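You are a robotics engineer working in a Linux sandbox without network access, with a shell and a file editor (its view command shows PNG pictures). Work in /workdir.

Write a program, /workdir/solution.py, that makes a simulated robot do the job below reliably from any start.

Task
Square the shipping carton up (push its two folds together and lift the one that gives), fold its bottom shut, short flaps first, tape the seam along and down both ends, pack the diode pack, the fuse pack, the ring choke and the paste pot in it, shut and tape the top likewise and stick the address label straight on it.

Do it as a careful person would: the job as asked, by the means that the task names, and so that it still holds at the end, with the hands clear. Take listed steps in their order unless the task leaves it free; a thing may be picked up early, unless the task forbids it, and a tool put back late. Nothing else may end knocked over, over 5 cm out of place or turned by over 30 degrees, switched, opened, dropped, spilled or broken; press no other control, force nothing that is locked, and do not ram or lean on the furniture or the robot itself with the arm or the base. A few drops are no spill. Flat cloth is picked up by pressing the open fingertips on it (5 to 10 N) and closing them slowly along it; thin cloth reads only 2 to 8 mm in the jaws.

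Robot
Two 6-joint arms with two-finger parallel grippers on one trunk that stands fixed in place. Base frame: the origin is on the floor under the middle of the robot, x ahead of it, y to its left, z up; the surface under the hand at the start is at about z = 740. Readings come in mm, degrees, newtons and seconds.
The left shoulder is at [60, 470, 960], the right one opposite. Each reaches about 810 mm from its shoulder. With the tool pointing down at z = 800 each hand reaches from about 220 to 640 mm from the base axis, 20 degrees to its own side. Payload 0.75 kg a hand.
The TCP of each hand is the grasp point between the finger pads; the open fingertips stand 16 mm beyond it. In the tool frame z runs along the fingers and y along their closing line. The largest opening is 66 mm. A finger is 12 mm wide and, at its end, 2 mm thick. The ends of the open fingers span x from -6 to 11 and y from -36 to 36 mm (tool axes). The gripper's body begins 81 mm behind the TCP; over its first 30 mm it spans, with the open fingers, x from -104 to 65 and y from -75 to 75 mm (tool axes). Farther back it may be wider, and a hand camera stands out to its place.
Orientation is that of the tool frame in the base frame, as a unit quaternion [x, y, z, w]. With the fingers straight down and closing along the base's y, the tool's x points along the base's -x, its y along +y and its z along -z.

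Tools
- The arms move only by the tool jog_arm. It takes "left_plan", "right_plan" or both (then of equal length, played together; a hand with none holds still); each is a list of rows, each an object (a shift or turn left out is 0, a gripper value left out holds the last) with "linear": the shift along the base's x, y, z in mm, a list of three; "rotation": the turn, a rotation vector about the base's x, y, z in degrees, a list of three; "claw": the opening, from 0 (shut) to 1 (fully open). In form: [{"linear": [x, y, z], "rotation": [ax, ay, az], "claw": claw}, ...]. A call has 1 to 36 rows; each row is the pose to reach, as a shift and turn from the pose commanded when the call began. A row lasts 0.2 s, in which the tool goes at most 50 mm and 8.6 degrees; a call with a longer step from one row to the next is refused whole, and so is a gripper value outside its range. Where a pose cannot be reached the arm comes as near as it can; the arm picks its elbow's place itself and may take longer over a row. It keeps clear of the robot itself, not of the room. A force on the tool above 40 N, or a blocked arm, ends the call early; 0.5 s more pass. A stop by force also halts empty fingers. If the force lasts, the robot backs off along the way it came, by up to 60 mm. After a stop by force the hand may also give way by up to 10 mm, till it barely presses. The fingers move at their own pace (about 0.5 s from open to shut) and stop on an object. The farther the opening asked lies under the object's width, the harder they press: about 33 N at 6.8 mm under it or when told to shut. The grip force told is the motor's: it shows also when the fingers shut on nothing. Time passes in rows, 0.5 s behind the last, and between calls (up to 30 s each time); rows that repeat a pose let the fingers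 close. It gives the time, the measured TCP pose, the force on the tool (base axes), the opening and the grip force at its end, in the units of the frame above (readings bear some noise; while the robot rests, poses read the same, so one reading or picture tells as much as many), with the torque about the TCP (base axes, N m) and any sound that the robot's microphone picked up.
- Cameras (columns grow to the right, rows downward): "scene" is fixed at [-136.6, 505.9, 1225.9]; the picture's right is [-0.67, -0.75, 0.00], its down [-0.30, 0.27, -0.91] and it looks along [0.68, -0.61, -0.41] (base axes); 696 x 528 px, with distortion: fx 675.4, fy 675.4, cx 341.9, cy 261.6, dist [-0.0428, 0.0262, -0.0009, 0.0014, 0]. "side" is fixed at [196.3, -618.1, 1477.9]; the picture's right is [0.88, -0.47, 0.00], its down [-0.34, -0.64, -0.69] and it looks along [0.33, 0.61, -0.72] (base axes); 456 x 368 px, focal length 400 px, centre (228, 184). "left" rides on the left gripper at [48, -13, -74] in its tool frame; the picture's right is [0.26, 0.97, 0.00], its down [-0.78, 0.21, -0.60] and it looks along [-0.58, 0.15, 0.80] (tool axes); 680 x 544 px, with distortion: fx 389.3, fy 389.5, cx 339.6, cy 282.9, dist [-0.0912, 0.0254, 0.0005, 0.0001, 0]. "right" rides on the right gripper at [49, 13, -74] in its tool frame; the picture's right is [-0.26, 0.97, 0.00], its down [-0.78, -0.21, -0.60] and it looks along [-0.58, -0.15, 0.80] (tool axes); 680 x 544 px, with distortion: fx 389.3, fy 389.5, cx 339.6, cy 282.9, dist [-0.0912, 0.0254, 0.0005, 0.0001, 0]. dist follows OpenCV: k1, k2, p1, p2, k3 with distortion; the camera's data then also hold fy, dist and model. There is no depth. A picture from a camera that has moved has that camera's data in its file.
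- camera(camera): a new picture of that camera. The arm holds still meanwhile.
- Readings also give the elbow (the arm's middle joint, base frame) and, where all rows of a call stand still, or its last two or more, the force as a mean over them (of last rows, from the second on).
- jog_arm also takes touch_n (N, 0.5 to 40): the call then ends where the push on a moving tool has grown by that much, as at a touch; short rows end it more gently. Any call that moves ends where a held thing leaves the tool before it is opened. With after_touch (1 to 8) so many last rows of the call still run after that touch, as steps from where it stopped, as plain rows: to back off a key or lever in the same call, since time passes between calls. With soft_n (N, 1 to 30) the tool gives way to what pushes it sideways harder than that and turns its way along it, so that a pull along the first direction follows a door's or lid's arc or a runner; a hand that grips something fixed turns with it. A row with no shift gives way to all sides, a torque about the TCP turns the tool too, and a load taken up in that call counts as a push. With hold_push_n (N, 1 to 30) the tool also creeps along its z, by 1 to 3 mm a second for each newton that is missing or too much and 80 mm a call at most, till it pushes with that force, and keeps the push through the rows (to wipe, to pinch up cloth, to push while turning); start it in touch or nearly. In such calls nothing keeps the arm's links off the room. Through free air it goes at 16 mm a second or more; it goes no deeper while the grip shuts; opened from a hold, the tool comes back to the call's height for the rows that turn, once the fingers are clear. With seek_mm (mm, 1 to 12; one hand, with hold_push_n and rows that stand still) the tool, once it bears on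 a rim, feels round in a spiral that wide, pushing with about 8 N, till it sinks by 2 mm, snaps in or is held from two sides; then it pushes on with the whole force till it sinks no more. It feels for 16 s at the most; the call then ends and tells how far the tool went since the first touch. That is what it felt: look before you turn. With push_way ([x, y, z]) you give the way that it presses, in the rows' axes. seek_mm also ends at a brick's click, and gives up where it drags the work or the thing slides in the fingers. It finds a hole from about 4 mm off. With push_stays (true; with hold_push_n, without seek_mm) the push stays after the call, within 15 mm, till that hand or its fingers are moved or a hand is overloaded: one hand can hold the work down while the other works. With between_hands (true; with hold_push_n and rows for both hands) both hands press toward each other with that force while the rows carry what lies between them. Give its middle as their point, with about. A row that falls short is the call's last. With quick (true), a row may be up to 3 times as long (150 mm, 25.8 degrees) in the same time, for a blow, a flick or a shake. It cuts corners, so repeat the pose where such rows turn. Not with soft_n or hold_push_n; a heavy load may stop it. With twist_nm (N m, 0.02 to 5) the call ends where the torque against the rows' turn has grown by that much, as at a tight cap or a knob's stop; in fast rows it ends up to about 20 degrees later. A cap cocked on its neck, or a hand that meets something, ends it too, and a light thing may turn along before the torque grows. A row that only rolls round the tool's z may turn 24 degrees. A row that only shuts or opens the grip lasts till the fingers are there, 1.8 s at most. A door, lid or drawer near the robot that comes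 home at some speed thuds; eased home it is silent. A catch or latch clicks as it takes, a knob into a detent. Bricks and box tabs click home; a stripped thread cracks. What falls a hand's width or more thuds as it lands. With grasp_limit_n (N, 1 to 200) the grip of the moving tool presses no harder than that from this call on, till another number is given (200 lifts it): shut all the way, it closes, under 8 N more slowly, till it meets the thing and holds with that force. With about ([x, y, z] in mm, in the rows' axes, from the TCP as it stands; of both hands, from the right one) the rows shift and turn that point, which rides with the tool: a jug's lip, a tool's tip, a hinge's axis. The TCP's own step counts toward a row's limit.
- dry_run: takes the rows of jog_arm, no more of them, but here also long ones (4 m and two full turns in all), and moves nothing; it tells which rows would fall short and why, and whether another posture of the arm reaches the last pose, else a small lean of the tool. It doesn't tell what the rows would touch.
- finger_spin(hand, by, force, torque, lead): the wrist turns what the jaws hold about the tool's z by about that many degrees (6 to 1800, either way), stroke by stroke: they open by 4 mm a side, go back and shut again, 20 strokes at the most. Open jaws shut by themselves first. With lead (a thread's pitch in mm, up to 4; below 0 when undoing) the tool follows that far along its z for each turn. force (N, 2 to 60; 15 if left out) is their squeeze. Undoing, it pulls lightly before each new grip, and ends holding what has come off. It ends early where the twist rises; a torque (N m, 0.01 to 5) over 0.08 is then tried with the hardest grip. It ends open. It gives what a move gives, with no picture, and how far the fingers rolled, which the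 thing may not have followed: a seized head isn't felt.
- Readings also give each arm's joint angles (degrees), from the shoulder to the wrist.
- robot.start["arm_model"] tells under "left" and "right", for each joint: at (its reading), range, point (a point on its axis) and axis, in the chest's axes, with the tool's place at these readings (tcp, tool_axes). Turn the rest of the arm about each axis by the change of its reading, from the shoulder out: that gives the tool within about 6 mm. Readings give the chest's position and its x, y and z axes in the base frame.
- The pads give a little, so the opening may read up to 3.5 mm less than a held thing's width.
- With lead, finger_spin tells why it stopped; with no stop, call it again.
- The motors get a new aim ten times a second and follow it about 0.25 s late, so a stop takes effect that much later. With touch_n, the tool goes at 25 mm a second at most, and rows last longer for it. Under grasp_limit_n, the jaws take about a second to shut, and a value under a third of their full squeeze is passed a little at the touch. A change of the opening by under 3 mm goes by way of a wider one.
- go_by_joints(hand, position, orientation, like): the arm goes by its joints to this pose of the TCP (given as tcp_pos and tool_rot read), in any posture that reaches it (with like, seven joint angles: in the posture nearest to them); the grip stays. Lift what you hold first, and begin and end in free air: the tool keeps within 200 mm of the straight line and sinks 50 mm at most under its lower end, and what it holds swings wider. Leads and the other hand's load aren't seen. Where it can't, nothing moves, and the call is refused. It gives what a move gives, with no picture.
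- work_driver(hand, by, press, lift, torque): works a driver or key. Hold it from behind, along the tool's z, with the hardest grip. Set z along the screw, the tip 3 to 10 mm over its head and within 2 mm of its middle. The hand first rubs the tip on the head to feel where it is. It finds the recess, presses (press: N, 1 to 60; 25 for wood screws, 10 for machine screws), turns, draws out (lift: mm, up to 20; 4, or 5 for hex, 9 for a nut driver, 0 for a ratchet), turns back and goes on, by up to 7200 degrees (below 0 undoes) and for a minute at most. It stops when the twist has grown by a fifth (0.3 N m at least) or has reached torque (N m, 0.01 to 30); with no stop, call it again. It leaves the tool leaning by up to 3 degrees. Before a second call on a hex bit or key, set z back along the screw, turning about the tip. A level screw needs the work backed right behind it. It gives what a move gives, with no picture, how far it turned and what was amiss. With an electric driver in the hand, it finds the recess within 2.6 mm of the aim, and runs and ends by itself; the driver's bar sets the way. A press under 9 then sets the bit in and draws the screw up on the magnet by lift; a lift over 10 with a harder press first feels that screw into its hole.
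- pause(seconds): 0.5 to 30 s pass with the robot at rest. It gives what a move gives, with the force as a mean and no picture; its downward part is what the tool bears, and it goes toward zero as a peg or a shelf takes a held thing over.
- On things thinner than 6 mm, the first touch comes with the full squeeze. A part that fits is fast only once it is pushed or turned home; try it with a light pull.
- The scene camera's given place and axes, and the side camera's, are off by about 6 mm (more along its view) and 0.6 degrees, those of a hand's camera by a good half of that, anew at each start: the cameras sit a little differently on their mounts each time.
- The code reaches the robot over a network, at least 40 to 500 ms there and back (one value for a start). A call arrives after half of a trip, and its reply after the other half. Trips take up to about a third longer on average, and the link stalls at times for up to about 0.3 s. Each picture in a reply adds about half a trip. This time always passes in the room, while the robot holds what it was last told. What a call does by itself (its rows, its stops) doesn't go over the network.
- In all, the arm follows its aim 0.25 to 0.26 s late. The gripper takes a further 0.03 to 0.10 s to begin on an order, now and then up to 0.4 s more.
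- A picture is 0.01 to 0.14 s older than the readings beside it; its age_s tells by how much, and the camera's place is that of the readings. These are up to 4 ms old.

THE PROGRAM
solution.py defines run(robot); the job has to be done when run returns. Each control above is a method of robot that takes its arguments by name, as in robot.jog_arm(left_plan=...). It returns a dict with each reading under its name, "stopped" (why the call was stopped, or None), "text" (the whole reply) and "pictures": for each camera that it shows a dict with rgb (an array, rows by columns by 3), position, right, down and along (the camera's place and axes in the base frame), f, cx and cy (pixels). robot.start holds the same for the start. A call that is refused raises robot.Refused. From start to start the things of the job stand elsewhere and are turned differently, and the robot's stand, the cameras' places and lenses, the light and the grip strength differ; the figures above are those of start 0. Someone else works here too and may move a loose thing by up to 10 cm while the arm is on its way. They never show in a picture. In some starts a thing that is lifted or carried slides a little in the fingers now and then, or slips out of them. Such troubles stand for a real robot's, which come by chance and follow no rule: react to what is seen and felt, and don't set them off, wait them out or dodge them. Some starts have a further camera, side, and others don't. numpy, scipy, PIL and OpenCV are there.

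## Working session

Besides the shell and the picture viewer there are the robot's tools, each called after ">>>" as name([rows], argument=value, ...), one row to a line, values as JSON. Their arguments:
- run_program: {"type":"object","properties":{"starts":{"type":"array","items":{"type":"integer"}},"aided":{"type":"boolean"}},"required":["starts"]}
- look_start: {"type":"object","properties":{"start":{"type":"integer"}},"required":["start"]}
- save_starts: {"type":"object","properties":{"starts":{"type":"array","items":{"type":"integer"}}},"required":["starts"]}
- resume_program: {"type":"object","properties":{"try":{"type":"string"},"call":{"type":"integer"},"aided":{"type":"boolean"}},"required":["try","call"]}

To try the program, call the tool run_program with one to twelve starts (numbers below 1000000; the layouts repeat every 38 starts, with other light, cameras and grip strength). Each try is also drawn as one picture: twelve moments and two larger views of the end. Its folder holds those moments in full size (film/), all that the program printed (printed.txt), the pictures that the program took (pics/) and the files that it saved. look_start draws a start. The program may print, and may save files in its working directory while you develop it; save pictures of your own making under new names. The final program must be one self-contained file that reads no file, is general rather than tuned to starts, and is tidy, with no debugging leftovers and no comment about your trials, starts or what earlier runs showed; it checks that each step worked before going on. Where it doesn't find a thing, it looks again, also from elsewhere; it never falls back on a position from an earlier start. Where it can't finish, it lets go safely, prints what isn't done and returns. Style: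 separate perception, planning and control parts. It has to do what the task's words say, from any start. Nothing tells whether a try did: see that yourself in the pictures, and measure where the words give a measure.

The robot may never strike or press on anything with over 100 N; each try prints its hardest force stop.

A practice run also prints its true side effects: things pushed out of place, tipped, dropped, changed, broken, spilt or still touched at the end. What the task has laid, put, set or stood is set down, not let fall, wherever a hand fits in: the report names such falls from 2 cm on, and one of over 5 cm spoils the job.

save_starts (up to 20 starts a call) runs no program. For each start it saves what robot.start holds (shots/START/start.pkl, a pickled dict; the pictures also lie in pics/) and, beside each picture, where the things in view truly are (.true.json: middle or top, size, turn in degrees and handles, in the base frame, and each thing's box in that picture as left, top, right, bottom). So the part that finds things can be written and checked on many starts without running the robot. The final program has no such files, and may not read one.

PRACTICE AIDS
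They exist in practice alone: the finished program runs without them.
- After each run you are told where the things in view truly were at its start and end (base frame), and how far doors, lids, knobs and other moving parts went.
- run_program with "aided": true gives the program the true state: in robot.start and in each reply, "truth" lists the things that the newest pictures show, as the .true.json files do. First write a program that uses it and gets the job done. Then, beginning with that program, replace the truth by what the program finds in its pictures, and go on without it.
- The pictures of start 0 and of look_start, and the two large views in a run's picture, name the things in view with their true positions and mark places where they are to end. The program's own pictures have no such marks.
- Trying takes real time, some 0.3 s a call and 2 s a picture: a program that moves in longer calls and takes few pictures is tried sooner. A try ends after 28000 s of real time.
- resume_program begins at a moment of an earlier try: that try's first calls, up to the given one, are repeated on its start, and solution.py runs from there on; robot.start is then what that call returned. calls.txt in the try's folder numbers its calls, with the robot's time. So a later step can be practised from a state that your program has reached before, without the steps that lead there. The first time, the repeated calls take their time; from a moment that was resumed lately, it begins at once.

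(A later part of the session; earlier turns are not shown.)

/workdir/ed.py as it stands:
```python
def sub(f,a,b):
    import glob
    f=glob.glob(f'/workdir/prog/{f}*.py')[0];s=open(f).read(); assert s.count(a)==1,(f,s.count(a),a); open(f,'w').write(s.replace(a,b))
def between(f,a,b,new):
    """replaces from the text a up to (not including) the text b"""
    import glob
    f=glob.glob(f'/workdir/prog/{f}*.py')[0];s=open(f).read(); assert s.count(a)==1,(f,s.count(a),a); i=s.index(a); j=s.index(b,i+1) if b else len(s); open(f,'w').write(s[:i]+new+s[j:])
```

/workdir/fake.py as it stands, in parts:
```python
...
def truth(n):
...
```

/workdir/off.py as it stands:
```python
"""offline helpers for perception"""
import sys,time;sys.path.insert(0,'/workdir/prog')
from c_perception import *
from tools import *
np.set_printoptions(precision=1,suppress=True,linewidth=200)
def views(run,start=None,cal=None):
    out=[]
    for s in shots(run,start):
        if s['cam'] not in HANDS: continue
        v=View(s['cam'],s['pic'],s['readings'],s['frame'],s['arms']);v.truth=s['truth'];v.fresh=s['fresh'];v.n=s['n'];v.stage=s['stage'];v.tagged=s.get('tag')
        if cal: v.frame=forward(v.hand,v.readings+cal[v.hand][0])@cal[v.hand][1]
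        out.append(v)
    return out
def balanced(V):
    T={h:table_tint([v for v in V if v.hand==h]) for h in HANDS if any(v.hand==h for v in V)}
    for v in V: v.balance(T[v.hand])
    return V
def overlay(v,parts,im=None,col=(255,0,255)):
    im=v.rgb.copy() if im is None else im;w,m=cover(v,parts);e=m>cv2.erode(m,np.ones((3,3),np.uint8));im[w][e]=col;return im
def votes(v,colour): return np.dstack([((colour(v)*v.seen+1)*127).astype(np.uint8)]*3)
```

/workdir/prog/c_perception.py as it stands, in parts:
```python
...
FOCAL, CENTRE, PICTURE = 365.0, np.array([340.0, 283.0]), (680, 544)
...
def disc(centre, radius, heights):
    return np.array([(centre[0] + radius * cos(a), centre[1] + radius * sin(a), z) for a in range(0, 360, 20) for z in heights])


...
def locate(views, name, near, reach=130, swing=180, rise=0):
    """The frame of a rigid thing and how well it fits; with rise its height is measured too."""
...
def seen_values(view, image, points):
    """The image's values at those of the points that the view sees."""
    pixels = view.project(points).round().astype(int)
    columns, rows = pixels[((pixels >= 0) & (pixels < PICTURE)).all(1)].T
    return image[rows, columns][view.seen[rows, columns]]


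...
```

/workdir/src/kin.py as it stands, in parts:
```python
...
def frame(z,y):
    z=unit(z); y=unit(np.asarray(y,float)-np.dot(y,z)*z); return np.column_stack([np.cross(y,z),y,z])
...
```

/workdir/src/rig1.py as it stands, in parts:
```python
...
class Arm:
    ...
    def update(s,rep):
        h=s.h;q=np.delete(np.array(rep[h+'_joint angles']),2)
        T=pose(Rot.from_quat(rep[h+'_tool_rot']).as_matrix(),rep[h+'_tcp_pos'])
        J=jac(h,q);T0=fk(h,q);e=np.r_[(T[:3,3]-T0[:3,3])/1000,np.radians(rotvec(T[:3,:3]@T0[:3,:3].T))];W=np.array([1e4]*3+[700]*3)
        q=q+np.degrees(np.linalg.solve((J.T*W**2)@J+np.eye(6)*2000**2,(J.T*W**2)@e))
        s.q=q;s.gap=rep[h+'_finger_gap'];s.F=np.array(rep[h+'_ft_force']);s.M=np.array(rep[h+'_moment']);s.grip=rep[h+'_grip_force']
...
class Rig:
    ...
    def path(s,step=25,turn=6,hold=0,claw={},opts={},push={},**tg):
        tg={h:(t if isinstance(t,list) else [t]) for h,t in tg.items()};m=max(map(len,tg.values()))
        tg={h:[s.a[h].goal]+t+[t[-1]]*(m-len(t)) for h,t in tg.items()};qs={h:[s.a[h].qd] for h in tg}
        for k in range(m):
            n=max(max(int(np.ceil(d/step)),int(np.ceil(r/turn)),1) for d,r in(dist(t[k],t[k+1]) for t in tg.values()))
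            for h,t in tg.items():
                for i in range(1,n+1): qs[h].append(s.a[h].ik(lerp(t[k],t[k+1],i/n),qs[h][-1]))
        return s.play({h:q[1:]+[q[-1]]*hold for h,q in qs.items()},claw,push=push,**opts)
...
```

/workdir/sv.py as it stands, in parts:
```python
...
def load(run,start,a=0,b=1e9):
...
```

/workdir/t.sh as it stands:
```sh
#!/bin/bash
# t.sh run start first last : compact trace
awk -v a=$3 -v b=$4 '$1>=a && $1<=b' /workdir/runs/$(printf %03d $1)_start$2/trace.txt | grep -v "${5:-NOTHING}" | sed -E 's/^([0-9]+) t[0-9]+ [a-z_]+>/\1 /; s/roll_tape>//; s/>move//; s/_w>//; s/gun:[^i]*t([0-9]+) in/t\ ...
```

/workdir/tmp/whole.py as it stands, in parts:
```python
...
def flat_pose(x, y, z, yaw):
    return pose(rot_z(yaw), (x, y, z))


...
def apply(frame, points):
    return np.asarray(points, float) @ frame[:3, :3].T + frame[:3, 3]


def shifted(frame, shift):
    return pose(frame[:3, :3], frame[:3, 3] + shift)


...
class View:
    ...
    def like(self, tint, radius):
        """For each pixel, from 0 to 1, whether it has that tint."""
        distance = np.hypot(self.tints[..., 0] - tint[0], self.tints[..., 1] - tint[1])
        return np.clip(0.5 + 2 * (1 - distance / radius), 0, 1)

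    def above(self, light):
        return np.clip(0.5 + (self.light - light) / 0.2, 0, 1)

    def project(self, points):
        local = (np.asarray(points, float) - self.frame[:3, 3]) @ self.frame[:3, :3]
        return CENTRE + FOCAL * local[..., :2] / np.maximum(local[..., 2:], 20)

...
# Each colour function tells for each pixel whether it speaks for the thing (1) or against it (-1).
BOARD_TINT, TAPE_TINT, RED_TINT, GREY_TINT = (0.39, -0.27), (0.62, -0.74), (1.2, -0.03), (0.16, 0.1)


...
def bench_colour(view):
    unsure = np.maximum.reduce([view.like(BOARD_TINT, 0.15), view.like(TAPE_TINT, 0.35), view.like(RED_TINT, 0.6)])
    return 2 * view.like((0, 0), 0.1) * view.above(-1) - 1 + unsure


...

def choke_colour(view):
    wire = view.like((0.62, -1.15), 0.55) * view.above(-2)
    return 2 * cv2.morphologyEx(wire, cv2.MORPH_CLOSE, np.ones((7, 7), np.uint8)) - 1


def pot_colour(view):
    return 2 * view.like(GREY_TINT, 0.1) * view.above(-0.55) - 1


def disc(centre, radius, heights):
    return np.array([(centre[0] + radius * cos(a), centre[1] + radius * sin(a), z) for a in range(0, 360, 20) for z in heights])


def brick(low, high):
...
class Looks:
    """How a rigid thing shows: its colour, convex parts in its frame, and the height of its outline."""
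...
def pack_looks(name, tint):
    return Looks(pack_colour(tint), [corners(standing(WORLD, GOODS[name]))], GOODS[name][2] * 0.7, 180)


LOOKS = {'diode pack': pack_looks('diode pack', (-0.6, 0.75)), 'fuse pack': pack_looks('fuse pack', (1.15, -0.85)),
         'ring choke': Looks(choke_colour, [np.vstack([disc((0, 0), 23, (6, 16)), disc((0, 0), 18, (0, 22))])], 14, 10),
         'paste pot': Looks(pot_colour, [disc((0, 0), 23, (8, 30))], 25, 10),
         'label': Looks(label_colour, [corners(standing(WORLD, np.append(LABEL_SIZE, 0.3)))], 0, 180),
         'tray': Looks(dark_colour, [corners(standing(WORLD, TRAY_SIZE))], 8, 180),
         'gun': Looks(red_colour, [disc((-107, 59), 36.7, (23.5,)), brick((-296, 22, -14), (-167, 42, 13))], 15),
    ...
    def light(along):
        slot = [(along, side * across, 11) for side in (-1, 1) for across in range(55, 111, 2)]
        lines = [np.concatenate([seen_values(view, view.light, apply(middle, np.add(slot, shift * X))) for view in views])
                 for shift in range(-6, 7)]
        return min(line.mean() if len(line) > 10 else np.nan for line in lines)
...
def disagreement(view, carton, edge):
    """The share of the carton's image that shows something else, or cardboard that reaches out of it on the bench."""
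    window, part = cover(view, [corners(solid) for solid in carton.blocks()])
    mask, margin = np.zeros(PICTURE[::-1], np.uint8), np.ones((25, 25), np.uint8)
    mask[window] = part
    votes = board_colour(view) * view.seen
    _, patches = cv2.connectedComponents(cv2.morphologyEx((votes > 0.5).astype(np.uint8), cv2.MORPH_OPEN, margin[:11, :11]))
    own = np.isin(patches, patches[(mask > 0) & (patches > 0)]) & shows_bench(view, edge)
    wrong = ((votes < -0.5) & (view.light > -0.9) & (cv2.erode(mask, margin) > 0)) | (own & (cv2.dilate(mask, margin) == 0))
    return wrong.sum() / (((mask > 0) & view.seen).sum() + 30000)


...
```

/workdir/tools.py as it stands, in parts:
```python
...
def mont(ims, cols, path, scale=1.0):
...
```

View /workdir/tmp/a.png

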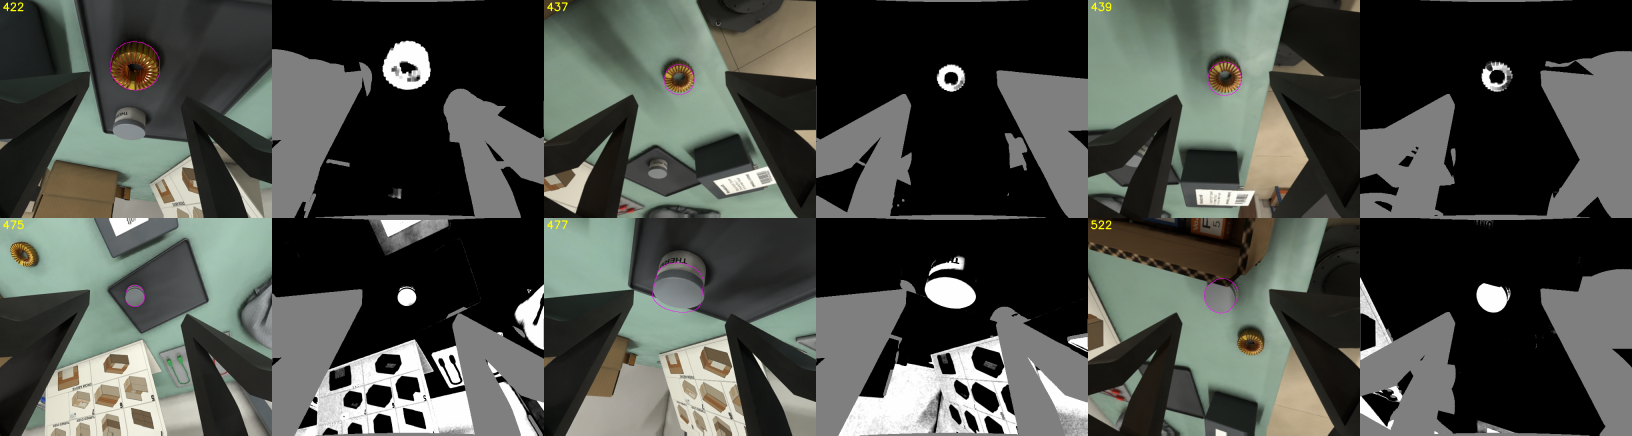

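```bash
cd /workdir && cat > tmp/m.py <<'E'
import sys; sys.path.insert(0,'/workdir')
from sv import *
V={v.n:v for v in load(66,0,417,526)}
print(V[422].truth['ring choke'],V[422].truth['paste pot'])
ims=[];r=[[],[],[]]
for n,name in((422,'ring choke'),(437,'ring choke'),(439,'ring choke'),(469,'paste pot'),(477,'paste pot'),(522,'paste pot')):
    v=V[n];p=v.project(v.scene.goods[name][:3,3]+(0,0,15)).astype(int);s=75 if n in(422,477) else 50
    w=np.s_[p[1]-s:p[1]+s,p[0]-s:p[0]+s]
    z=lambda im:cv2.resize(im[w],(250,250),interpolation=cv2.INTER_CUBIC)
    r[0].append(z(v.rgb));r[1].append(z(np.dstack([np.clip(-v.tints[...,1]*170+60,0,255).astype(np.uint8)]*3)));r[2].append(z(np.dstack([np.clip(v.light*127+200,0,255).astype(np.uint8)]*3)))
    print(n,np.round(v.light[p[1]-s:p[1]+s:8,p[0]],1))
mont(r[0]+r[1]+r[2],6,'tmp/a.png',1)
E
python tmp/m.py
```

```text
{'name': 'ring choke', 'centre': [517.0, 240.0, 756.0], 'size': [46.0, 46.0, 22.0], 'yaw': -83.0, 'tilt': 0, 'foot_top_z': [745.0, 767.0]} {'name': 'paste pot', 'centre': [528.0, 146.0, 760.0], 'size': [46.0, 46.0, 30.0], 'yaw': -83.0, 'tilt': 0, 'foot_top_z': [745.0, 775.0]}
422 [-2.1 -1.6 -1.5 -1.2 -0.6 -0.7 -1.1 -1.5 -1.9 -2.7 -2.  -1.6 -1.5 -0.7 -0.5 -0.4 -0.9 -0.9 -0.9]
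437 [-0.4 -1.1 -1.  -0.9 -1.  -0.4 -0.6 -1.3 -1.6 -0.4 -0.3  0.   0.1]
439 [-1.2 -1.1  0.  -0.  -0.7 -0.4 -0.7 -1.7 -1.7 -1.3 -0.5 -0.7  0.1]
469 [-1.4 -0.7 -0.8 -0.4 -0.5 -0.5 -0.5 -0.5 -0.5 -0.5 -0.5 -0.5 -1.1]
477 [-1.1 -0.8 -0.7 -0.5 -0.3 -0.4 -0.9 -0.9 -0.7 -0.4 -0.4 -0.3 -0.3 -0.3 -0.3 -0.2 -0.2 -0.2  0. ]
522 [-1.1 -1.  -2.7 -1.7 -0.3 -0.2 -0.2 -0.2 -0.2 -0.2 -0.1 -0.1  0. ]
```

View /workdir/tmp/a.png

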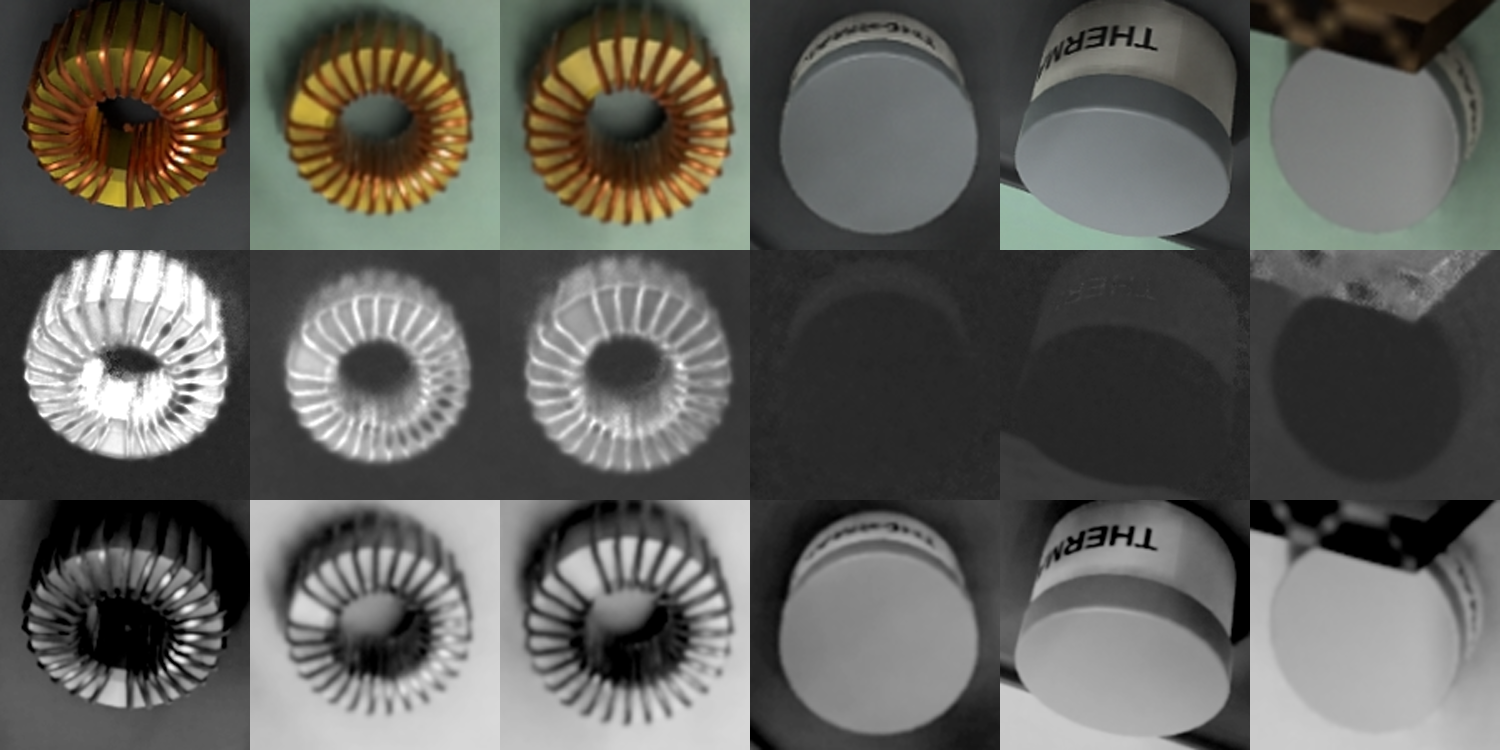

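```bash
cd /workdir && ls -d runs/05[0-4]_* | tr '\n' ' '; cat > tmp/m.py <<'E'
import sys; sys.path.insert(0,'/workdir')
from sv import *
import c_perception as P
sets=[]
for run,st in [(51,0),(51,3),(51,9),(51,15),(51,27),(51,34),(52,0),(52,9),(52,27),(66,0)]:
    try: V=load(run,st,0,60 if run<60 else 530)
    except Exception as e: continue
    for v in V:
        if v.stage not in (1,9,10,11,12) or 'take>confirm' not in v.tag and 'find>look' not in v.tag: continue
        for name in ('paste pot','ring choke'):
            if name in v.fresh:
                c=np.array(v.truth[name]['centre']);p=v.project(c)
                if (p>60).all() and (p<np.array(PICTURE)-60).all() and v.seen[int(p[1]),int(p[0])] and np.linalg.norm(c-v.frame[:3,3])<420: sets.append((run,st,v,name,flat_pose(*c[:2],v.truth[name]['foot_top_z'][0],0)))
pickle.dump([(a,b,{k:x for k,x in vars(v).items() if k!='scene'},n,f) for a,b,v,n,f in sets],open('tmp/round.pkl','wb'))
for run,st,v,name,f in sets:
    if name=='paste pot':
        g,q=locate([v],name,f,0)
        lid=seen_values(v,v.light,apply(g,disc((0,0),12,(30,))));ring=seen_values(v,v.light,apply(g,disc((0,0),42,(5,))))
        t=seen_values(v,v.tints,apply(g,disc((0,0),12,(30,))))
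        print(run,st,v.n,v.hand[0],'q%.2f'%q,'lid %.2f'%np.median(lid),np.median(t,0)*10,'ring',np.percentile(ring,(20,50,70)))
E
python tmp/m.py
```

```text
runs/050_start15 runs/050_start16 runs/050_start27 runs/050_start3 runs/050_start34 runs/050_start9 runs/051_start0 runs/051_start27 runs/051_start9 runs/052_start0 runs/052_start27 runs/052_start9 runs/053_start0 runs/054_start0 51 0 42 l q0.66 lid -0.34 [1.5 1.2] ring [-1.2 -1.  -1. ]
51 0 44 l q0.44 lid -0.45 [1.5 1.1] ring [-1.2 -1.  -1. ]
51 9 42 l q0.46 lid -0.52 [1.5 1.2] ring [-1.3 -1.2 -1.1]
51 9 44 l q0.06 lid -0.69 [1.6 1.1] ring [-1.4 -1.2 -1.1]
51 9 46 l q0.43 lid -0.54 [1.6 1.2] ring [-1.4 -1.2 -1.2]
51 9 48 l q-1.00 lid nan [nan nan] ring [-1.3 -0.8 -0.6]
51 9 50 l q0.72 lid -0.30 [1.5 1.2] ring [-1.1 -1.  -0.9]
51 27 42 l q0.78 lid -0.34 [1.5 1.1] ring [-1.1 -1.  -1. ]
51 27 44 l q0.80 lid -0.37 [1.5 1.2] ring [-1.2 -1.  -0.9]
52 0 42 l q0.67 lid -0.33 [1.5 1.2] ring [-1.2 -1.  -1. ]
52 0 44 l q0.50 lid -0.44 [1.5 1.2] ring [-1.2 -1.  -1. ]
52 9 42 l q0.47 lid -0.51 [1.5 1.2] ring [-1.3 -1.1 -1.1]
52 9 44 l q0.07 lid -0.71 [1.6 1.1] ring [-1.4 -1.2 -1.1]
52 9 46 l q0.45 lid -0.54 [1.5 1.1] ring [-1.4 -1.2 -1.2]
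52 9 48 l q0.21 lid -0.54 [1.8 0.9] ring [-0.6 -0.3 -0.2]
52 9 50 l q0.71 lid -0.30 [1.5 1.2] ring [-1.1 -1.  -0.9]
52 27 42 l q0.78 lid -0.34 [1.5 1.1] ring [-1.1 -1.  -0.9]
52 27 44 l q0.81 lid -0.36 [1.4 1.2] ring [-1.2 -1.  -0.9]
66 0 330 l q0.66 lid -0.14 [1.5 1.2] ring [-0.9 -0.8 -0.8]
66 0 347 r q0.54 lid -0.11 [1.5 1.2] ring [-0.9 -0.9 -0.8]
66 0 375 l q0.75 lid -0.04 [1.5 1.2] ring [-0.7 -0.6 -0.6]
66 0 377 l q0.47 lid -0.11 [1.5 1.2] ring [-0.8 -0.6 -0.6]
66 0 391 r q0.53 lid -0.14 [1.4 1.2] ring [-0.9 -0.9 -0.8]
66 0 395 r q0.50 lid -0.17 [1.4 1.2] ring [-1.  -0.9 -0.2]
66 0 420 l q0.48 lid -0.29 [1.5 1.2] ring [-1. -1. -1.]
66 0 422 l q0.49 lid -0.16 [1.5 1.2] ring [-1.  -0.9 -0.8]
66 0 437 r q0.52 lid -0.11 [1.5 1.1] ring [-0.9 -0.8 -0.8]
66 0 454 r q0.55 lid -0.11 [1.4 1.2] ring [-0.9 -0.8 -0.8]
66 0 469 l q0.42 lid -0.47 [1.5 1.2] ring [-1.2 -1.1 -1. ]
66 0 471 l q0.37 lid -0.50 [1.5 1.2] ring [-1.4 -1.1 -1. ]
66 0 473 l q0.62 lid -0.36 [1.5 1.2] ring [-1.  -0.9 -0.9]
66 0 475 l q0.60 lid -0.37 [1.5 1.2] ring [-1.1 -1.  -1. ]
66 0 477 l q0.29 lid -0.23 [1.5 1.2] ring [-1.3 -1.1 -0.9]
66 0 486 l q0.27 lid -0.49 [1.5 1.1] ring [-1.2 -1.1 -1.1]
66 0 488 l q0.36 lid -0.51 [1.6 1.1] ring [-1.4 -1.2 -1. ]
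66 0 490 l q0.65 lid -0.36 [1.5 1.2] ring [-1.  -0.9 -0.9]
66 0 492 l q0.59 lid -0.37 [1.5 1.2] ring [-1.1 -1.  -1. ]
66 0 494 l q0.25 lid -0.19 [1.5 1.2] ring [-1.3 -1.1 -0.9]
66 0 503 l q0.36 lid -0.45 [1.6 1.2] ring [-1.2 -1.1 -1.1]
66 0 505 l q0.36 lid -0.52 [1.6 1.1] ring [-1.3 -1.2 -1. ]
66 0 507 l q0.61 lid -0.36 [1.5 1.2] ring [-1.  -0.9 -0.9]
66 0 509 l q0.57 lid -0.37 [1.5 1.2] ring [-1.1 -1.  -1. ]
66 0 522 r q0.55 lid -0.19 [1.4 1.1] ring [-1.  -0.2 -0.1]
numpy/_core/fromnumeric.py:3860: RuntimeWarning: Mean of empty slice.
  return _methods._mean(a, axis=axis, dtype=dtype,
numpy/_core/_methods.py:144: RuntimeWarning: invalid value encountered in divide
  ret = ret.dtype.type(ret / rcount)
numpy/_core/_methods.py:136: RuntimeWarning: invalid value encountered in divide
  ret = um.true_divide(
```

```bash
cd /workdir && cat > tmp/m.py <<'E'
import sys,warnings; sys.path.insert(0,'/workdir')
from sv import *
S=pickle.load(open('tmp/round.pkl','rb'))
def mk(d): v=object.__new__(View);vars(v).update(d);return v
def pot(k,w,close):
    def colour(view):
        grey = view.like(GREY_TINT, 0.1)*view.seen
        around = cv2.blur(grey * np.clip(view.light + 1,-.5, 0.5), (w, w)) - 1
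        return 2 * cv2.morphologyEx(grey * view.above(around + k),cv2.MORPH_CLOSE,np.ones((close,close),np.uint8)) - 1
    return colour
def choke(c,r,l):
    def colour(view):
        wire = view.like(c, r) * view.above(l)*(1-view.like((1.15,-.85),.3))
        return 2 * cv2.morphologyEx(wire, cv2.MORPH_CLOSE, np.ones((7, 7), np.uint8)) - 1
    return colour
def test(name,looks,tagg):
    LOOKS[name]=looks;R=[]
    for run,st,d,n,f in S:
        if n!=name: continue
        v=mk(d);g,q=locate([v],name,shifted(f,(20,-15,0)),125);R.append((q,*(g-f)[:2,3],st))
    R=np.array(R);e=np.array([r[1:3]-np.median(R[R[:,3]==r[3],1:3],0) for r in R]);e=np.linalg.norm(e,axis=1)
    print(tagg,'q',np.percentile(R[:,0],(0,10,30,50,90))*100,'err',np.percentile(e,(50,80,90,100)))
test('paste pot',LOOKS['paste pot'],'old')
for k,w,c in((.27,151,1),(.35,151,1),(.2,151,9)):
    for zs,r in(((30,),22.5),((22,30),22.5),((6,30),22.5)):
        test('paste pot',Looks(pot(k,w,c),[disc((0,0),r,zs)],28,10),(k,w,c,zs))
test('ring choke',LOOKS['ring choke'],'old')
for c,r,l in(((.5,-1.2),.72,-2.6),((.55,-1.25),.8,-2.6)):
    for rr in(22,): test('ring choke',Looks(choke(c,r,l),[disc((0,0),rr,(3,21))],14,10),(c,r,rr))
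E
python tmp/m.py
```

```text
old q [20.9 22.  37.  49.2 73.9] err [  1.5   9.3  16.6 118.8]
(0.27, 151, 1, (30,)) q [30.4 39.7 73.1 77.2 86.2] err [ 0.8  1.6  4.8 95.3]
(0.27, 151, 1, (22, 30)) q [28.9 36.1 54.  61.  71.6] err [  2.1   5.2   8.5 100.3]
(0.27, 151, 1, (6, 30)) q [20.7 54.4 61.6 74.2 84.3] err [  0.8   2.2   4.6 120. ]
(0.35, 151, 1, (30,)) q [27.4 33.8 74.5 82.  90.4] err [ 0.8  3.4  6.  96. ]
(0.35, 151, 1, (22, 30)) q [30.  39.4 44.8 59.3 72.3] err [  2.5   8.    9.6 100.4]
(0.35, 151, 1, (6, 30)) q [31.4 45.2 58.6 64.8 78.3] err [  0.8   2.   11.6 120.1]
(0.2, 151, 9, (30,)) q [20.6 33.7 50.7 56.9 67.2] err [  1.8   2.9   4.5 130.3]
(0.2, 151, 9, (22, 30)) q [19.  37.8 56.2 63.6 72.6] err [  1.1   2.3   7.8 129.8]
(0.2, 151, 9, (6, 30)) q [16.2 56.  69.  79.9 92.4] err [  0.6   2.1   3.9 131.9]
old q [-100.    32.1   47.3   60.8   78.6] err [  1.6   4.8   5.5 143.7]
((0.5, -1.2), 0.72, 22) q [26.9 42.2 56.2 70.3 81.2] err [1.  3.4 4.4 5. ]
((0.55, -1.25), 0.8, 22) q [29.3 45.2 58.9 71.9 82. ] err [1.1 3.8 4.4 5.1]
```

```bash
cd /workdir && python - <<'E'
from ed import *
between('c_',"def choke_colour(view):","def disc(centre","""def choke_colour(view):
    wire = view.like((0.55, -1.25), 0.8) * view.above(-2.6) * (1 - view.like(FUSE_TINT, 0.3))
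    return 2 * cv2.morphologyEx(wire, cv2.MORPH_CLOSE, np.ones((7, 7), np.uint8)) - 1


def pot_colour(view):
    \"\"\"Grey, and lighter than the grey tray round it.\"\"\"
    grey = view.like(GREY_TINT, 0.1) * view.seen
    around = cv2.blur(grey * np.clip(view.light + 1, -0.5, 0.5), (151, 151)) - 1
    return 2 * cv2.morphologyEx(grey * view.above(around + 0.23), cv2.MORPH_CLOSE, np.ones((9, 9), np.uint8)) - 1


""")
sub('c_',"BOARD_TINT, TAPE_TINT, RED_TINT, GREY_TINT = (0.39, -0.27), (0.62, -0.74), (1.2, -0.03), (0.16, 0.1)","BOARD_TINT, TAPE_TINT, RED_TINT, GREY_TINT = (0.39, -0.27), (0.62, -0.74), (1.2, -0.03), (0.16, 0.1)\nDIODE_TINT, FUSE_TINT = (-0.6, 0.75), (1.15, -0.85)")
between('c_',"LOOKS = {'diode pack'","         'label': Looks","""LOOKS = {'diode pack': pack_looks('diode pack', DIODE_TINT), 'fuse pack': pack_looks('fuse pack', FUSE_TINT),
         'ring choke': Looks(choke_colour, [disc((0, 0), 22, (3, 21))], 14, 10, 0.42),
         'paste pot': Looks(pot_colour, [disc((0, 0), 22.5, (6, 30))], 25, 10, 0.45),
""")
sub('c_',"((votes < -0.5) & (view.light > -0.9) & (cv2.erode(mask, margin) > 0))","((bench_colour(view) * view.seen > 0.5) & (cv2.erode(mask, margin) > 0))")
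sub('c_',"shows something else, or","shows the bench, or")
E
./t.sh 66 0 607 695 'settle\|see_carton\|rest' | cut -c1-220
```

```text
608 travel |r [421 -181 919] e[-1 0 0] F[-8 -6 -1] g46.1/0 ltf=75 rtf=68 c[421 -228 787]y177t90 
609 approach>travel |l [419 -16 909] e[1 1 -2] F[1 -2 4] g0.0/25 ltf=75 rtf=68 c[421 -228 787]y177t90 
611 approach |l [423 -53 887] e[-1 0 2] F[-6 8 4] g0.0/25 ltf=75 rtf=68 c[421 -228 787]y177t90 
613 move |r [423 -171 835] e[0 -1 -2] F[1 0 4] g46.1/0 ltf=75 rtf=68 c[421 -228 787]y177t90 
615 stay |r [423 -169 838] e[1 1 2] F[8 5 0] g52.3/0 ltf=73 rtf=66 c[419 -228 787]y177t90 
616 move |r [424 -169 833] e[1 0 6] F[2 2 14] g48.2/0 ltf=78 rtf=72 c[419 -228 787]y177t90 
617 move |r [423 -169 820] e[0 0 9] F[-4 -2 20] g38.0/0 ltf=78 rtf=75 c[417 -228 787]y176t90 
618 fold_long_flap |l [425 -72 883] e[2 1 -2] F[-6 7 4] g0.0/25 ltf=78 rtf=76 c[417 -227 787]y176t90 
619 fold_long_flap |l [443 -88 883] e[19 13 2] F[-9 21 9] g0.0/25 |r [430 -176 820] e[7 -6 8] F[1 -6 16] g38.1/0 btf=8 ltf=78 rtf=76 c[421 -234 787]y172t90 
620 fold_long_flap |l [458 -102 879] e[34 18 14] F[-9 23 15] g0.0/25 |r [436 -184 819] e[13 -14 8] F[0 -10 17] g37.1/0 btf=13 ltf=78 rtf=76 c[423 -241 787]y168t90 
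621 fold_long_flap |l [475 -105 857] e[51 25 20] F[-3 19 18] g0.0/25 |r [439 -187 818] e[16 -18 7] F[-2 -9 15] g36.5/0 btf=14 ltf=79 rtf=77 c[424 -244 787]y167t90 
622 fold_long_flap>stay |l [477 -101 844] e[53 29 8] F[3 10 13] g0.0/25 btf=13 ltf=79 rtf=77 c[424 -244 787]y167t90 
623 stay |r [431 -183 810] e[9 -13 -1] F[0 -6 4] g28.2/0 ltf=82 rtf=78 c[413 -253 787]y165t90 
624 move |r [421 -181 929] e[-2 1 0] F[2 1 -6] g30.7/0 ltf=75 rtf=68 c[391 -283 787]y170t90 
625 approach>travel |r [420 -269 929] e[-1 1 1] F[9 2 -1] g0.2/23 ltf=75 rtf=68 c[391 -283 787]y170t90 
626 approach |r [420 -248 889] e[-2 -3 -2] F[2 -1 3] g0.2/23 ltf=75 rtf=68 c[391 -283 787]y170t90 
630 fold_long_flap |r [424 -226 892] e[3 -1 1] F[-6 -2 1] g0.2/23 ltf=75 rtf=68 c[391 -283 787]y170t90 
631 fold_long_flap |r [422 -207 892] e[1 3 2] F[-7 -3 2] g0.2/22 |l [418 -130 818] e[-5 0 -18] F[-4 6 4] g0.0/25 ltf=75 rtf=68 c[390 -283 787]y170t90 
632 fold_long_flap |r [423 -192 887] e[1 3 2] F[-7 -3 2] g0.2/23 |l [418 -130 819] e[-5 0 -18] F[4 -2 2] g0.0/25 ltf=75 rtf=68 c[390 -283 787]y170t90 
633 fold_long_flap |r [424 -170 873] e[2 3 6] F[-7 -4 9] g0.2/23 |l [417 -130 818] e[-6 1 -18] F[-5 6 2] g0.0/25 ftf=4 ltf=75 rtf=68 c[390 -283 787]y170t90 
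634 fold_long_flap |r [436 -164 873] e[0 0 0] F[-3 -1 1] g0.2/0 |l [420 -127 817] e[0 0 0] F[-3 3 1] g0.0/25 ftf=7 ltf=75 rtf=68 c[395 -281 787]y170t90 
635 withdraw>stay |r [436 -164 873] e[0 0 0] F[0 -1 1] g0.2/0 ftf=7 ltf=75 rtf=68 c[395 -281 787]y170t90 
636 withdraw |r [434 -164 917] e[-1 0 -1] F[0 1 -6] g0.2/0 ltf=75 rtf=68 c[395 -281 787]y170t90 
637 withdraw>stay |l [421 -127 817] e[0 0 0] F[-4 3 1] g0.0/25 ltf=75 rtf=68 c[395 -281 787]y170t90 
638 withdraw |l [418 -126 856] e[-2 1 -6] F[1 -2 -7] g0.0/25 ltf=75 rtf=68 c[395 -281 787]y170t90 
643 bring>carry>approach>travel |l [405 -93 809] e[0 2 1] F[0 0 4] g0.0/26 btf=2 ltf=75 rtf=68 c[392 -291 787]y175t90 
644 bring>carry>approach>travel |r [397 -332 801] e[1 -1 -3] F[-5 1 4] g0.0/22 btf=2 ltf=75 rtf=68 c[392 -291 787]y175t90 
647 bring>carry>approach |l [410 -115 787] e[0 0 1] F[-5 6 5] g0.0/26 |r [397 -309 786] e[0 -1 0] F[-3 -2 4] g0.0/22 btf=2 ltf=75 rtf=68 c[392 -291 787]y175t90 
648 bring>carry |l [409 -134 788] e[0 1 2] F[-8 13 4] g0.0/26 |r [398 -290 786] e[0 -1 0] F[-6 -2 3] g0.0/23 btf=2 ltf=75 rtf=68 c[392 -290 787]y175t90 
649 bring>carry>stay |l [409 -134 787] e[0 1 1] F[-8 18 5] g0.0/25 |r [401 -289 786] e[3 0 0] F[-2 -9 3] g0.0/23 btf=2 ltf=75 rtf=68 c[393 -290 787]y176t90 
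650 bring>carry |l [410 -123 778] e[-6 -2 -8] F[10 -9 -8] g0.0/26 |r [405 -278 786] e[2 -3 0] F[-5 -10 6] g0.0/22 btf=2 ltf=75 rtf=68 c[398 -279 787]y179t90 
651 bring>carry |l [414 -109 779] e[-8 -2 -8] F[11 -10 -7] g0.0/26 |r [409 -264 786] e[1 -4 0] F[-6 -8 5] g0.0/22 ltf=75 rtf=68 c[402 -265 787]y180t90 
652 bring>carry |l [419 -96 777] e[-9 -3 -9] F[11 -8 -9] g0.0/25 |r [415 -250 786] e[2 -4 0] F[-5 -10 4] g0.0/23 ltf=75 rtf=68 c[408 -252 787]y-179t90 
653 bring>carry |l [421 -95 778] e[-8 -2 -6] F[0 5 2] g0.0/25 |r [416 -250 786] e[2 -3 2] F[-5 -10 7] g0.0/22 ltf=75 rtf=68 c[409 -252 787]y-178t90 
654 bring>carry |l [430 -73 783] e[0 1 -4] F[10 -11 -9] g0.0/26 |r [409 -265 785] e[-3 1 0] F[7 2 -7] g0.0/23 ltf=75 rtf=68 c[406 -250 787]y-180t90 
655 bring>carry>leave |l [423 -52 803] e[-2 0 -4] F[9 -10 -7] g0.0/26 |r [408 -288 804] e[-1 1 0] F[7 1 -7] g0.0/23 ltf=75 rtf=68 c[406 -250 787]y-180t90 
660 travel |r [408 -203 920] e[-2 0 1] F[-6 -4 0] g46.0/0 ltf=75 rtf=68 c[406 -250 787]y-180t90 
661 approach>travel |l [399 -39 911] e[0 -1 0] F[-2 3 2] g0.1/26 ltf=75 rtf=68 c[406 -250 787]y-180t90 
663 approach |l [406 -76 886] e[0 -2 1] F[-7 9 3] g0.1/26 ltf=75 rtf=68 c[406 -250 787]y-180t90 
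667 move |r [408 -191 836] e[-1 0 -1] F[0 0 4] g46.0/0 ltf=75 rtf=68 c[406 -250 787]y-180t90 
668 stay |r [408 -191 835] e[-1 0 -1] F[0 -2 5] g50.8/0 ltf=75 rtf=68 c[405 -250 787]y-180t90 
669 move |r [409 -191 828] e[0 0 2] F[-4 -4 12] g46.5/0 ltf=81 rtf=74 c[405 -250 787]y-180t90 
670 move |r [409 -192 810] e[0 -1 -1] F[3 0 6] g42.4/0 ltf=96 c[403 -251 787]y180t90 
671 fold_long_flap |l [410 -92 891] e[2 2 6] F[-6 9 3] g0.1/26 ltf=97 c[403 -251 788]y180t90 
672 fold_long_flap |l [412 -120 887] e[4 2 7] F[-10 14 6] g0.1/26 |r [408 -193 808] e[-1 -2 -3] F[4 0 4] g42.6/0 btf=22 ltf=98 c[403 -252 787]y179t90 
673 fold_long_flap |l [412 -141 874] e[4 1 9] F[-8 13 7] g0.1/26 |r [409 -193 808] e[-1 -2 -3] F[6 0 4] g42.6/0 btf=46 ltf=98 c[403 -252 787]y179t90 
674 fold_long_flap |l [414 -151 843] e[6 1 7] F[-3 6 8] g0.1/25 |r [409 -193 808] e[-1 -2 -3] F[-1 0 4] g42.6/0 btf=86 ltf=98 c[403 -252 787]y179t90 
675 fold_long_flap>stay |l [414 -151 839] e[5 1 3] F[-5 6 10] g0.1/25 ltf=98 c[403 -252 787]y179t90 
676 stay |r [408 -193 808] e[-1 -2 -3] F[-2 -2 2] g30.0/0 c[403 -252 787]y179t90 
677 move |r [410 -203 931] e[1 1 2] F[1 2 -5] g30.0/0 c[403 -252 787]y179t90 
678 approach>travel |r [411 -291 927] e[-1 1 -1] F[11 2 -1] g0.4/26 c[403 -252 787]y179t90 
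679 approach |r [410 -265 889] e[-1 1 -2] F[-1 0 3] g0.4/26 c[403 -252 787]y179t90 
683 fold_long_flap |r [412 -247 892] e[1 -1 1] F[-7 -2 1] g0.4/25 c[403 -252 787]y179t90 
684 fold_long_flap |r [413 -236 890] e[3 -5 0] F[-7 -7 3] g0.4/26 |l [409 -154 839] e[0 -2 3] F[3 -3 9] g0.1/26 ftf=12 c[403 -252 788]y179t90 
685 fold_long_flap |r [413 -222 886] e[3 -5 1] F[-7 -9 4] g0.4/26 |l [408 -155 839] e[-1 -3 3] F[5 -5 7] g0.1/27 ftf=25 c[403 -252 788]y179t90 
686 fold_long_flap |r [414 -197 866] e[5 -3 0] F[-4 -7 5] g0.4/26 |l [407 -155 839] e[-1 -3 3] F[-2 2 9] g0.1/26 ftf=57 c[404 -251 787]y180t90 
687 fold_long_flap |r [413 -188 835] e[4 -3 3] F[4 -2 11] g0.4/26 |l [411 -152 839] e[3 0 3] F[-2 3 8] g0.1/26 c[404 -251 787]y180t90 
688 fold_long_flap>stay |r [413 -188 835] e[4 -3 3] F[2 -2 16] g0.4/26 c[404 -251 787]y180t90 
690 move |l [409 -132 871] e[1 1 -3] F[10 -13 -7] g0.1/26 |r [410 -203 878] e[0 1 1] F[8 5 -4] g0.4/25 btf=52 ftf=53 c[404 -251 787]y180t90 
691 leave |l [399 -84 908] e[1 1 -1] F[7 -10 -5] g0.1/26 |r [413 -236 928] e[2 2 1] F[0 1 -6] g0.4/25 btf=52 ftf=53 c[404 -251 787]y180t90 
```

```bash
cd /workdir && ./t.sh 66 0 738 770 'settle\|see_carton\|rest' | sed -E 's/ (btf|ftf)=[0-9]+//g' | cut -c1-200; echo; ./t.sh 66 0 240 266 'settle\|see_carton\|rest\|lay_top\|lift_off' | sed -E 's/ (btf|ftf)=[0-9]+//g' | cut -c1-200;  ./t.sh 66 0 820 853 'settle\|see_carton\|rest' | sed -E 's/ (btf|ftf)=[0-9]+//g' | cut -c1-200 | awk 'NR%3==0'; python sv.py 66 0 776 779 0.8
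```

```text
738 fetch_gun |r [530 -496 994] e[1 -3 0] F[2 -1 -11] g20.3/33 c[423 -229 787]y180t90 t90 tool[-50 13 -22] M0.08
739 move |r [577 -232 1001] e[-1 0 4] F[-13 -2 -1] g20.3/33 c[423 -229 787]y180t90 t90 tool[-50 13 -21] M0.11
740 roll |r [571 -120 1002] e[-2 2 6] F[-14 -4 -1] g20.3/33 c[423 -229 787]y180t90 t90 tool[-50 15 -21] M0.08
743 press>roll |r [555 -123 988] e[1 -1 -8] F[13 3 -9] g19.9/34 c[423 -229 787]y180t90 t91 tool[-49 15 -21] M-0.88 heard: rip
744 lay>roll |r [557 -123 1020] e[3 0 -9] F[8 0 -12] g19.9/33 c[423 -229 787]y180t90 t91 tool[-49 16 -20] M-0.75 heard: rip
745 roll |r [531 -121 1047] e[0 2 -9] F[16 2 -9] g19.9/33 c[423 -229 787]y180t90 t91 tool[-50 15 -20] M0.07
746 roll |r [529 -122 1043] e[-1 1 -2] F[-5 -1 10] g19.8/33 c[423 -229 787]y180t90 t91 tool[-50 15 -20] M0.31 heard: rip
747 lay_top><genexpr>>lay>roll |r [491 -124 1043] e[3 -2 0] F[9 2 6] g19.8/33 c[423 -229 787]y180t90 t90 tool[-49 15 -20] M-0.04 heard: rip, rip
748 lay_top><genexpr>>lay>roll |r [446 -125 1043] e[2 -2 1] F[8 1 4] g19.8/33 c[423 -229 787]y180t90 t90 tool[-49 15 -19] M-0.07 heard: rip, rip
749 lift_off |l [374 -148 847] e[-1 2 -7] F[3 -7 -5] g66.0/0 c[423 -229 787]y180t90 t90 tool[-50 15 -19] M-0.04
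750 lift_off |l [366 -149 886] e[1 1 -6] F[1 -4 -7] g66.0/0 c[423 -229 787]y180t90 t90 tool[-49 14 -19] M-0.01
751 press_top>travel |l [413 -97 865] e[0 1 -6] F[8 -11 -1] g0.1/25 c[423 -229 787]y180t90 t90 tool[-49 15 -19] M-0.06
752 press_top |l [412 -94 836] e[-1 4 -5] F[-6 11 15] g0.1/26 c[423 -229 787]y180t90 t90 tool[-49 15 -19] M-0.02
753 lay_top><genexpr>>lay>roll |r [385 -125 1043] e[1 -2 0] F[8 1 4] g19.8/33 c[423 -229 787]y180t90 t90 tool[-49 15 -18] M-0.07 heard: rip, rip
754 lay_top><genexpr>>lay>roll |r [327 -124 1043] e[1 -1 0] F[7 2 3] g19.8/33 c[423 -229 787]y180t90 t90 tool[-49 15 -17] M-0.13 heard: rip, rip
755 roll |r [319 -122 1049] e[-1 1 -8] F[5 3 -9] g19.8/33 c[423 -229 787]y180t90 t89 tool[-49 15 -18] M0.10
757 roll |r [141 -125 948] e[-2 -1 -9] F[-1 1 3] g19.8/33 c[423 -230 787]y180t90 t89 tool[-47 16 -15] M0.30
758 press>roll |r [161 -124 948] e[3 1 -9] F[-1 0 -8] g19.8/33 c[423 -230 787]y180t90 t88 tool[-47 16 -16] M0.57
759 press>roll |r [162 -124 950] e[4 1 -7] F[-2 1 1] g20.1/33 c[423 -230 787]y180t90 t89 tool[-48 16 -16] M0.87 heard: rip
760 press>roll |r [163 -124 951] e[5 0 -6] F[-5 -3 3] g20.2/33 c[423 -230 787]y180t90 t89 tool[-48 15 -16] M0.92
761 press>roll |r [163 -124 950] e[5 0 -7] F[-8 -2 4] g20.3/33 c[423 -230 787]y180t90 t89 tool[-48 14 -16] M1.02
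762 lay>roll |r [163 -124 915] e[5 0 -6] F[-7 -2 5] g20.2/33 c[424 -230 787]y180t90 t89 tool[-48 14 -17] M0.98 heard: rip, snap, rip
763 withdraw |r [130 -123 941] e[-2 0 -5] F[3 2 -16] g20.2/32 c[424 -230 787]y180t90 t89 tool[-49 14 -16] M0.26
764 withdraw |r [130 -122 986] e[-2 1 -5] F[2 0 -14] g20.2/33 c[424 -230 787]y180t90 t89 tool[-48 15 -15] M0.31
765 withdraw |r [130 -123 1031] e[-1 1 -5] F[1 1 -13] g20.2/33 c[424 -230 787]y180t90 t89 tool[-48 14 -16] M0.32 heard: snap
767 withdraw>return_gun |r [527 -493 990] e[-2 0 -4] F[-8 5 -1] g20.0/33 c[424 -230 787]y180t90 t90 tool[-51 12 -23] M0.02
768 withdraw>return_gun |r [475 -337 860] e[-2 1 -4] F[14 2 -3] g20.0/33 c[424 -230 787]y180t90 t38 tool[-52 7 -11] M0.31
769 withdraw>return_gun |r [429 -490 741] e[-1 0 -1] F[0 1 19] g19.9/33 c[424 -230 787]y180t90 t2 tool[-40 12 -13] M-0.01
770 withdraw>return_gun>stay |r [431 -498 741] e[0 -8 -1] F[1 -4 15] g43.5/0 c[424 -230 787]y180t90 t0 tool[-40 19 -12] M-0.10

241 press>roll |r [542 -141 1063] e[1 0 0] F[16 3 -10] g20.0/33 c[399 -241 856]y-3t90 t90 tool[-49 15 -20] M-0.63 heard: rip
242 press>roll |r [541 -141 1063] e[0 -1 0] F[19 2 -8] g20.0/33 c[399 -241 856]y-3t90 t90 tool[-49 15 -21] M-0.96
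243 lay>roll |r [542 -141 1094] e[1 0 -1] F[7 0 -12] g20.0/33 c[399 -241 856]y-3t90 t90 tool[-50 15 -20] M-0.84 heard: rip
244 roll |r [517 -139 1123] e[0 0 0] F[14 3 -6] g20.0/33 c[399 -241 856]y-3t90 t90 tool[-49 16 -20] M0.11 heard: rip
245 roll |r [514 -140 1112] e[-3 0 1] F[3 0 6] g20.1/33 c[399 -241 856]y-3t90 t90 tool[-49 15 -19] M0.24
250 press_top>travel |l [406 -106 937] e[4 2 -1] F[0 0 4] g0.2/26 c[399 -240 856]y-3t90 t89 tool[-49 15 -19] M0.05
251 press_top |l [402 -108 907] e[0 0 -1] F[1 -1 17] g0.2/26 btf=-2 c[399 -245 856]y-3t90 t89 tool[-49 15 -18] M0.08
254 roll |r [304 -128 1128] e[-1 0 5] F[2 1 -10] g20.1/34 c[399 -243 856]y-3t90 t90 tool[-49 15 -17] M0.21
256 roll |r [114 -119 1008] e[-3 -1 1] F[-1 0 3] g20.1/33 c[399 -243 856]y-3t90 t89 tool[-47 16 -14] M0.40
257 press>roll |r [131 -119 1009] e[-1 0 1] F[-4 -2 -4] g20.1/33 c[399 -243 856]y-3t90 t89 tool[-47 17 -15] M0.51 heard: rip
258 press>roll |r [133 -119 1010] e[0 0 3] F[-5 -4 2] g20.1/33 c[399 -243 856]y-3t90 t90 tool[-47 16 -15] M0.77
259 press>roll |r [133 -119 1009] e[0 0 2] F[-6 3 -12] g20.2/33 c[400 -243 856]y-3t90 t89 tool[-47 16 -15] M0.89
260 press>roll |r [135 -119 1009] e[2 0 1] F[-6 -1 -3] g20.2/33 c[403 -244 856]y-2t90 t89 tool[-47 16 -16] M0.79
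261 press>roll |r [146 -122 1011] e[13 -3 4] F[-2 -4 -2] g20.2/33 c[405 -245 856]y-2t90 t90 tool[-48 16 -15] M0.08 heard: rip
262 press>roll |r [152 -122 1008] e[19 -4 1] F[1 0 -10] g20.2/33 c[405 -245 856]y-2t90 t89 tool[-48 15 -16] M0.36
263 lay>roll |r [156 -123 980] e[23 -4 9] F[0 2 7] g20.1/33 c[405 -245 856]y-2t90 t91 tool[-47 17 -16] M-0.80 heard: rip
264 roll |r [253 -128 1075] e[5 -3 25] F[-3 -3 6] g22.4/33 c[405 -244 856]y-2t90 t89 tool[-43 23 -19] M-1.34 heard: rip, rip
265 roll |r [234 -125 1168] e[-1 -1 5] F[3 1 -10] g19.7/33 c[405 -244 856]y-2t90 t89 tool[-49 15 -17] M0.18 heard: rip, snap
822 fetch_gun |r [471 -344 858] e[3 0 0] F[-11 0 -3] g21.9/33 c[420 -232 787]y177t90 t37 tool[-45 7 -6] M0.04
825 move |r [581 -240 1000] e[4 2 4] F[-12 0 -2] g21.9/33 c[420 -232 787]y177t90 t95 tool[-45 13 -15] M0.10
831 press>roll |r [559 -131 992] e[1 0 -4] F[9 0 -10] g21.5/33 c[420 -232 787]y177t90 t95 tool[-44 16 -14] M-0.82
834 roll |r [578 -131 997] e[2 0 0] F[-9 -2 -1] g21.8/33 c[420 -232 787]y177t90 t96 tool[-45 15 -14] M0.18
840 press>roll |r [556 -128 998] e[-2 3 1] F[19 2 -10] g22.4/33 c[420 -232 787]y177t90 t96 tool[-45 18 -13] M-0.87
843 press>roll |r [553 -126 999] e[-4 5 2] F[15 2 -9] g23.2/33 c[420 -233 787]y177t90 t96 tool[-45 21 -13] M-0.96
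847 press>roll |r [558 -130 991] e[0 1 -6] F[18 3 -11] g21.6/33 c[420 -233 787]y177t90 t97 tool[-48 15 -12] M-0.68
850 press>roll |r [554 -126 991] e[-4 5 -5] F[8 0 -9] g23.0/33 c[420 -233 787]y177t90 t96 tool[-47 21 -12] M-0.94
853 lay>roll |r [550 -119 1021] e[-8 12 -7] F[10 0 -12] g24.3/33 c[420 -233 787]y177t90 t96 tool[-47 24 -13] M-1.04
```

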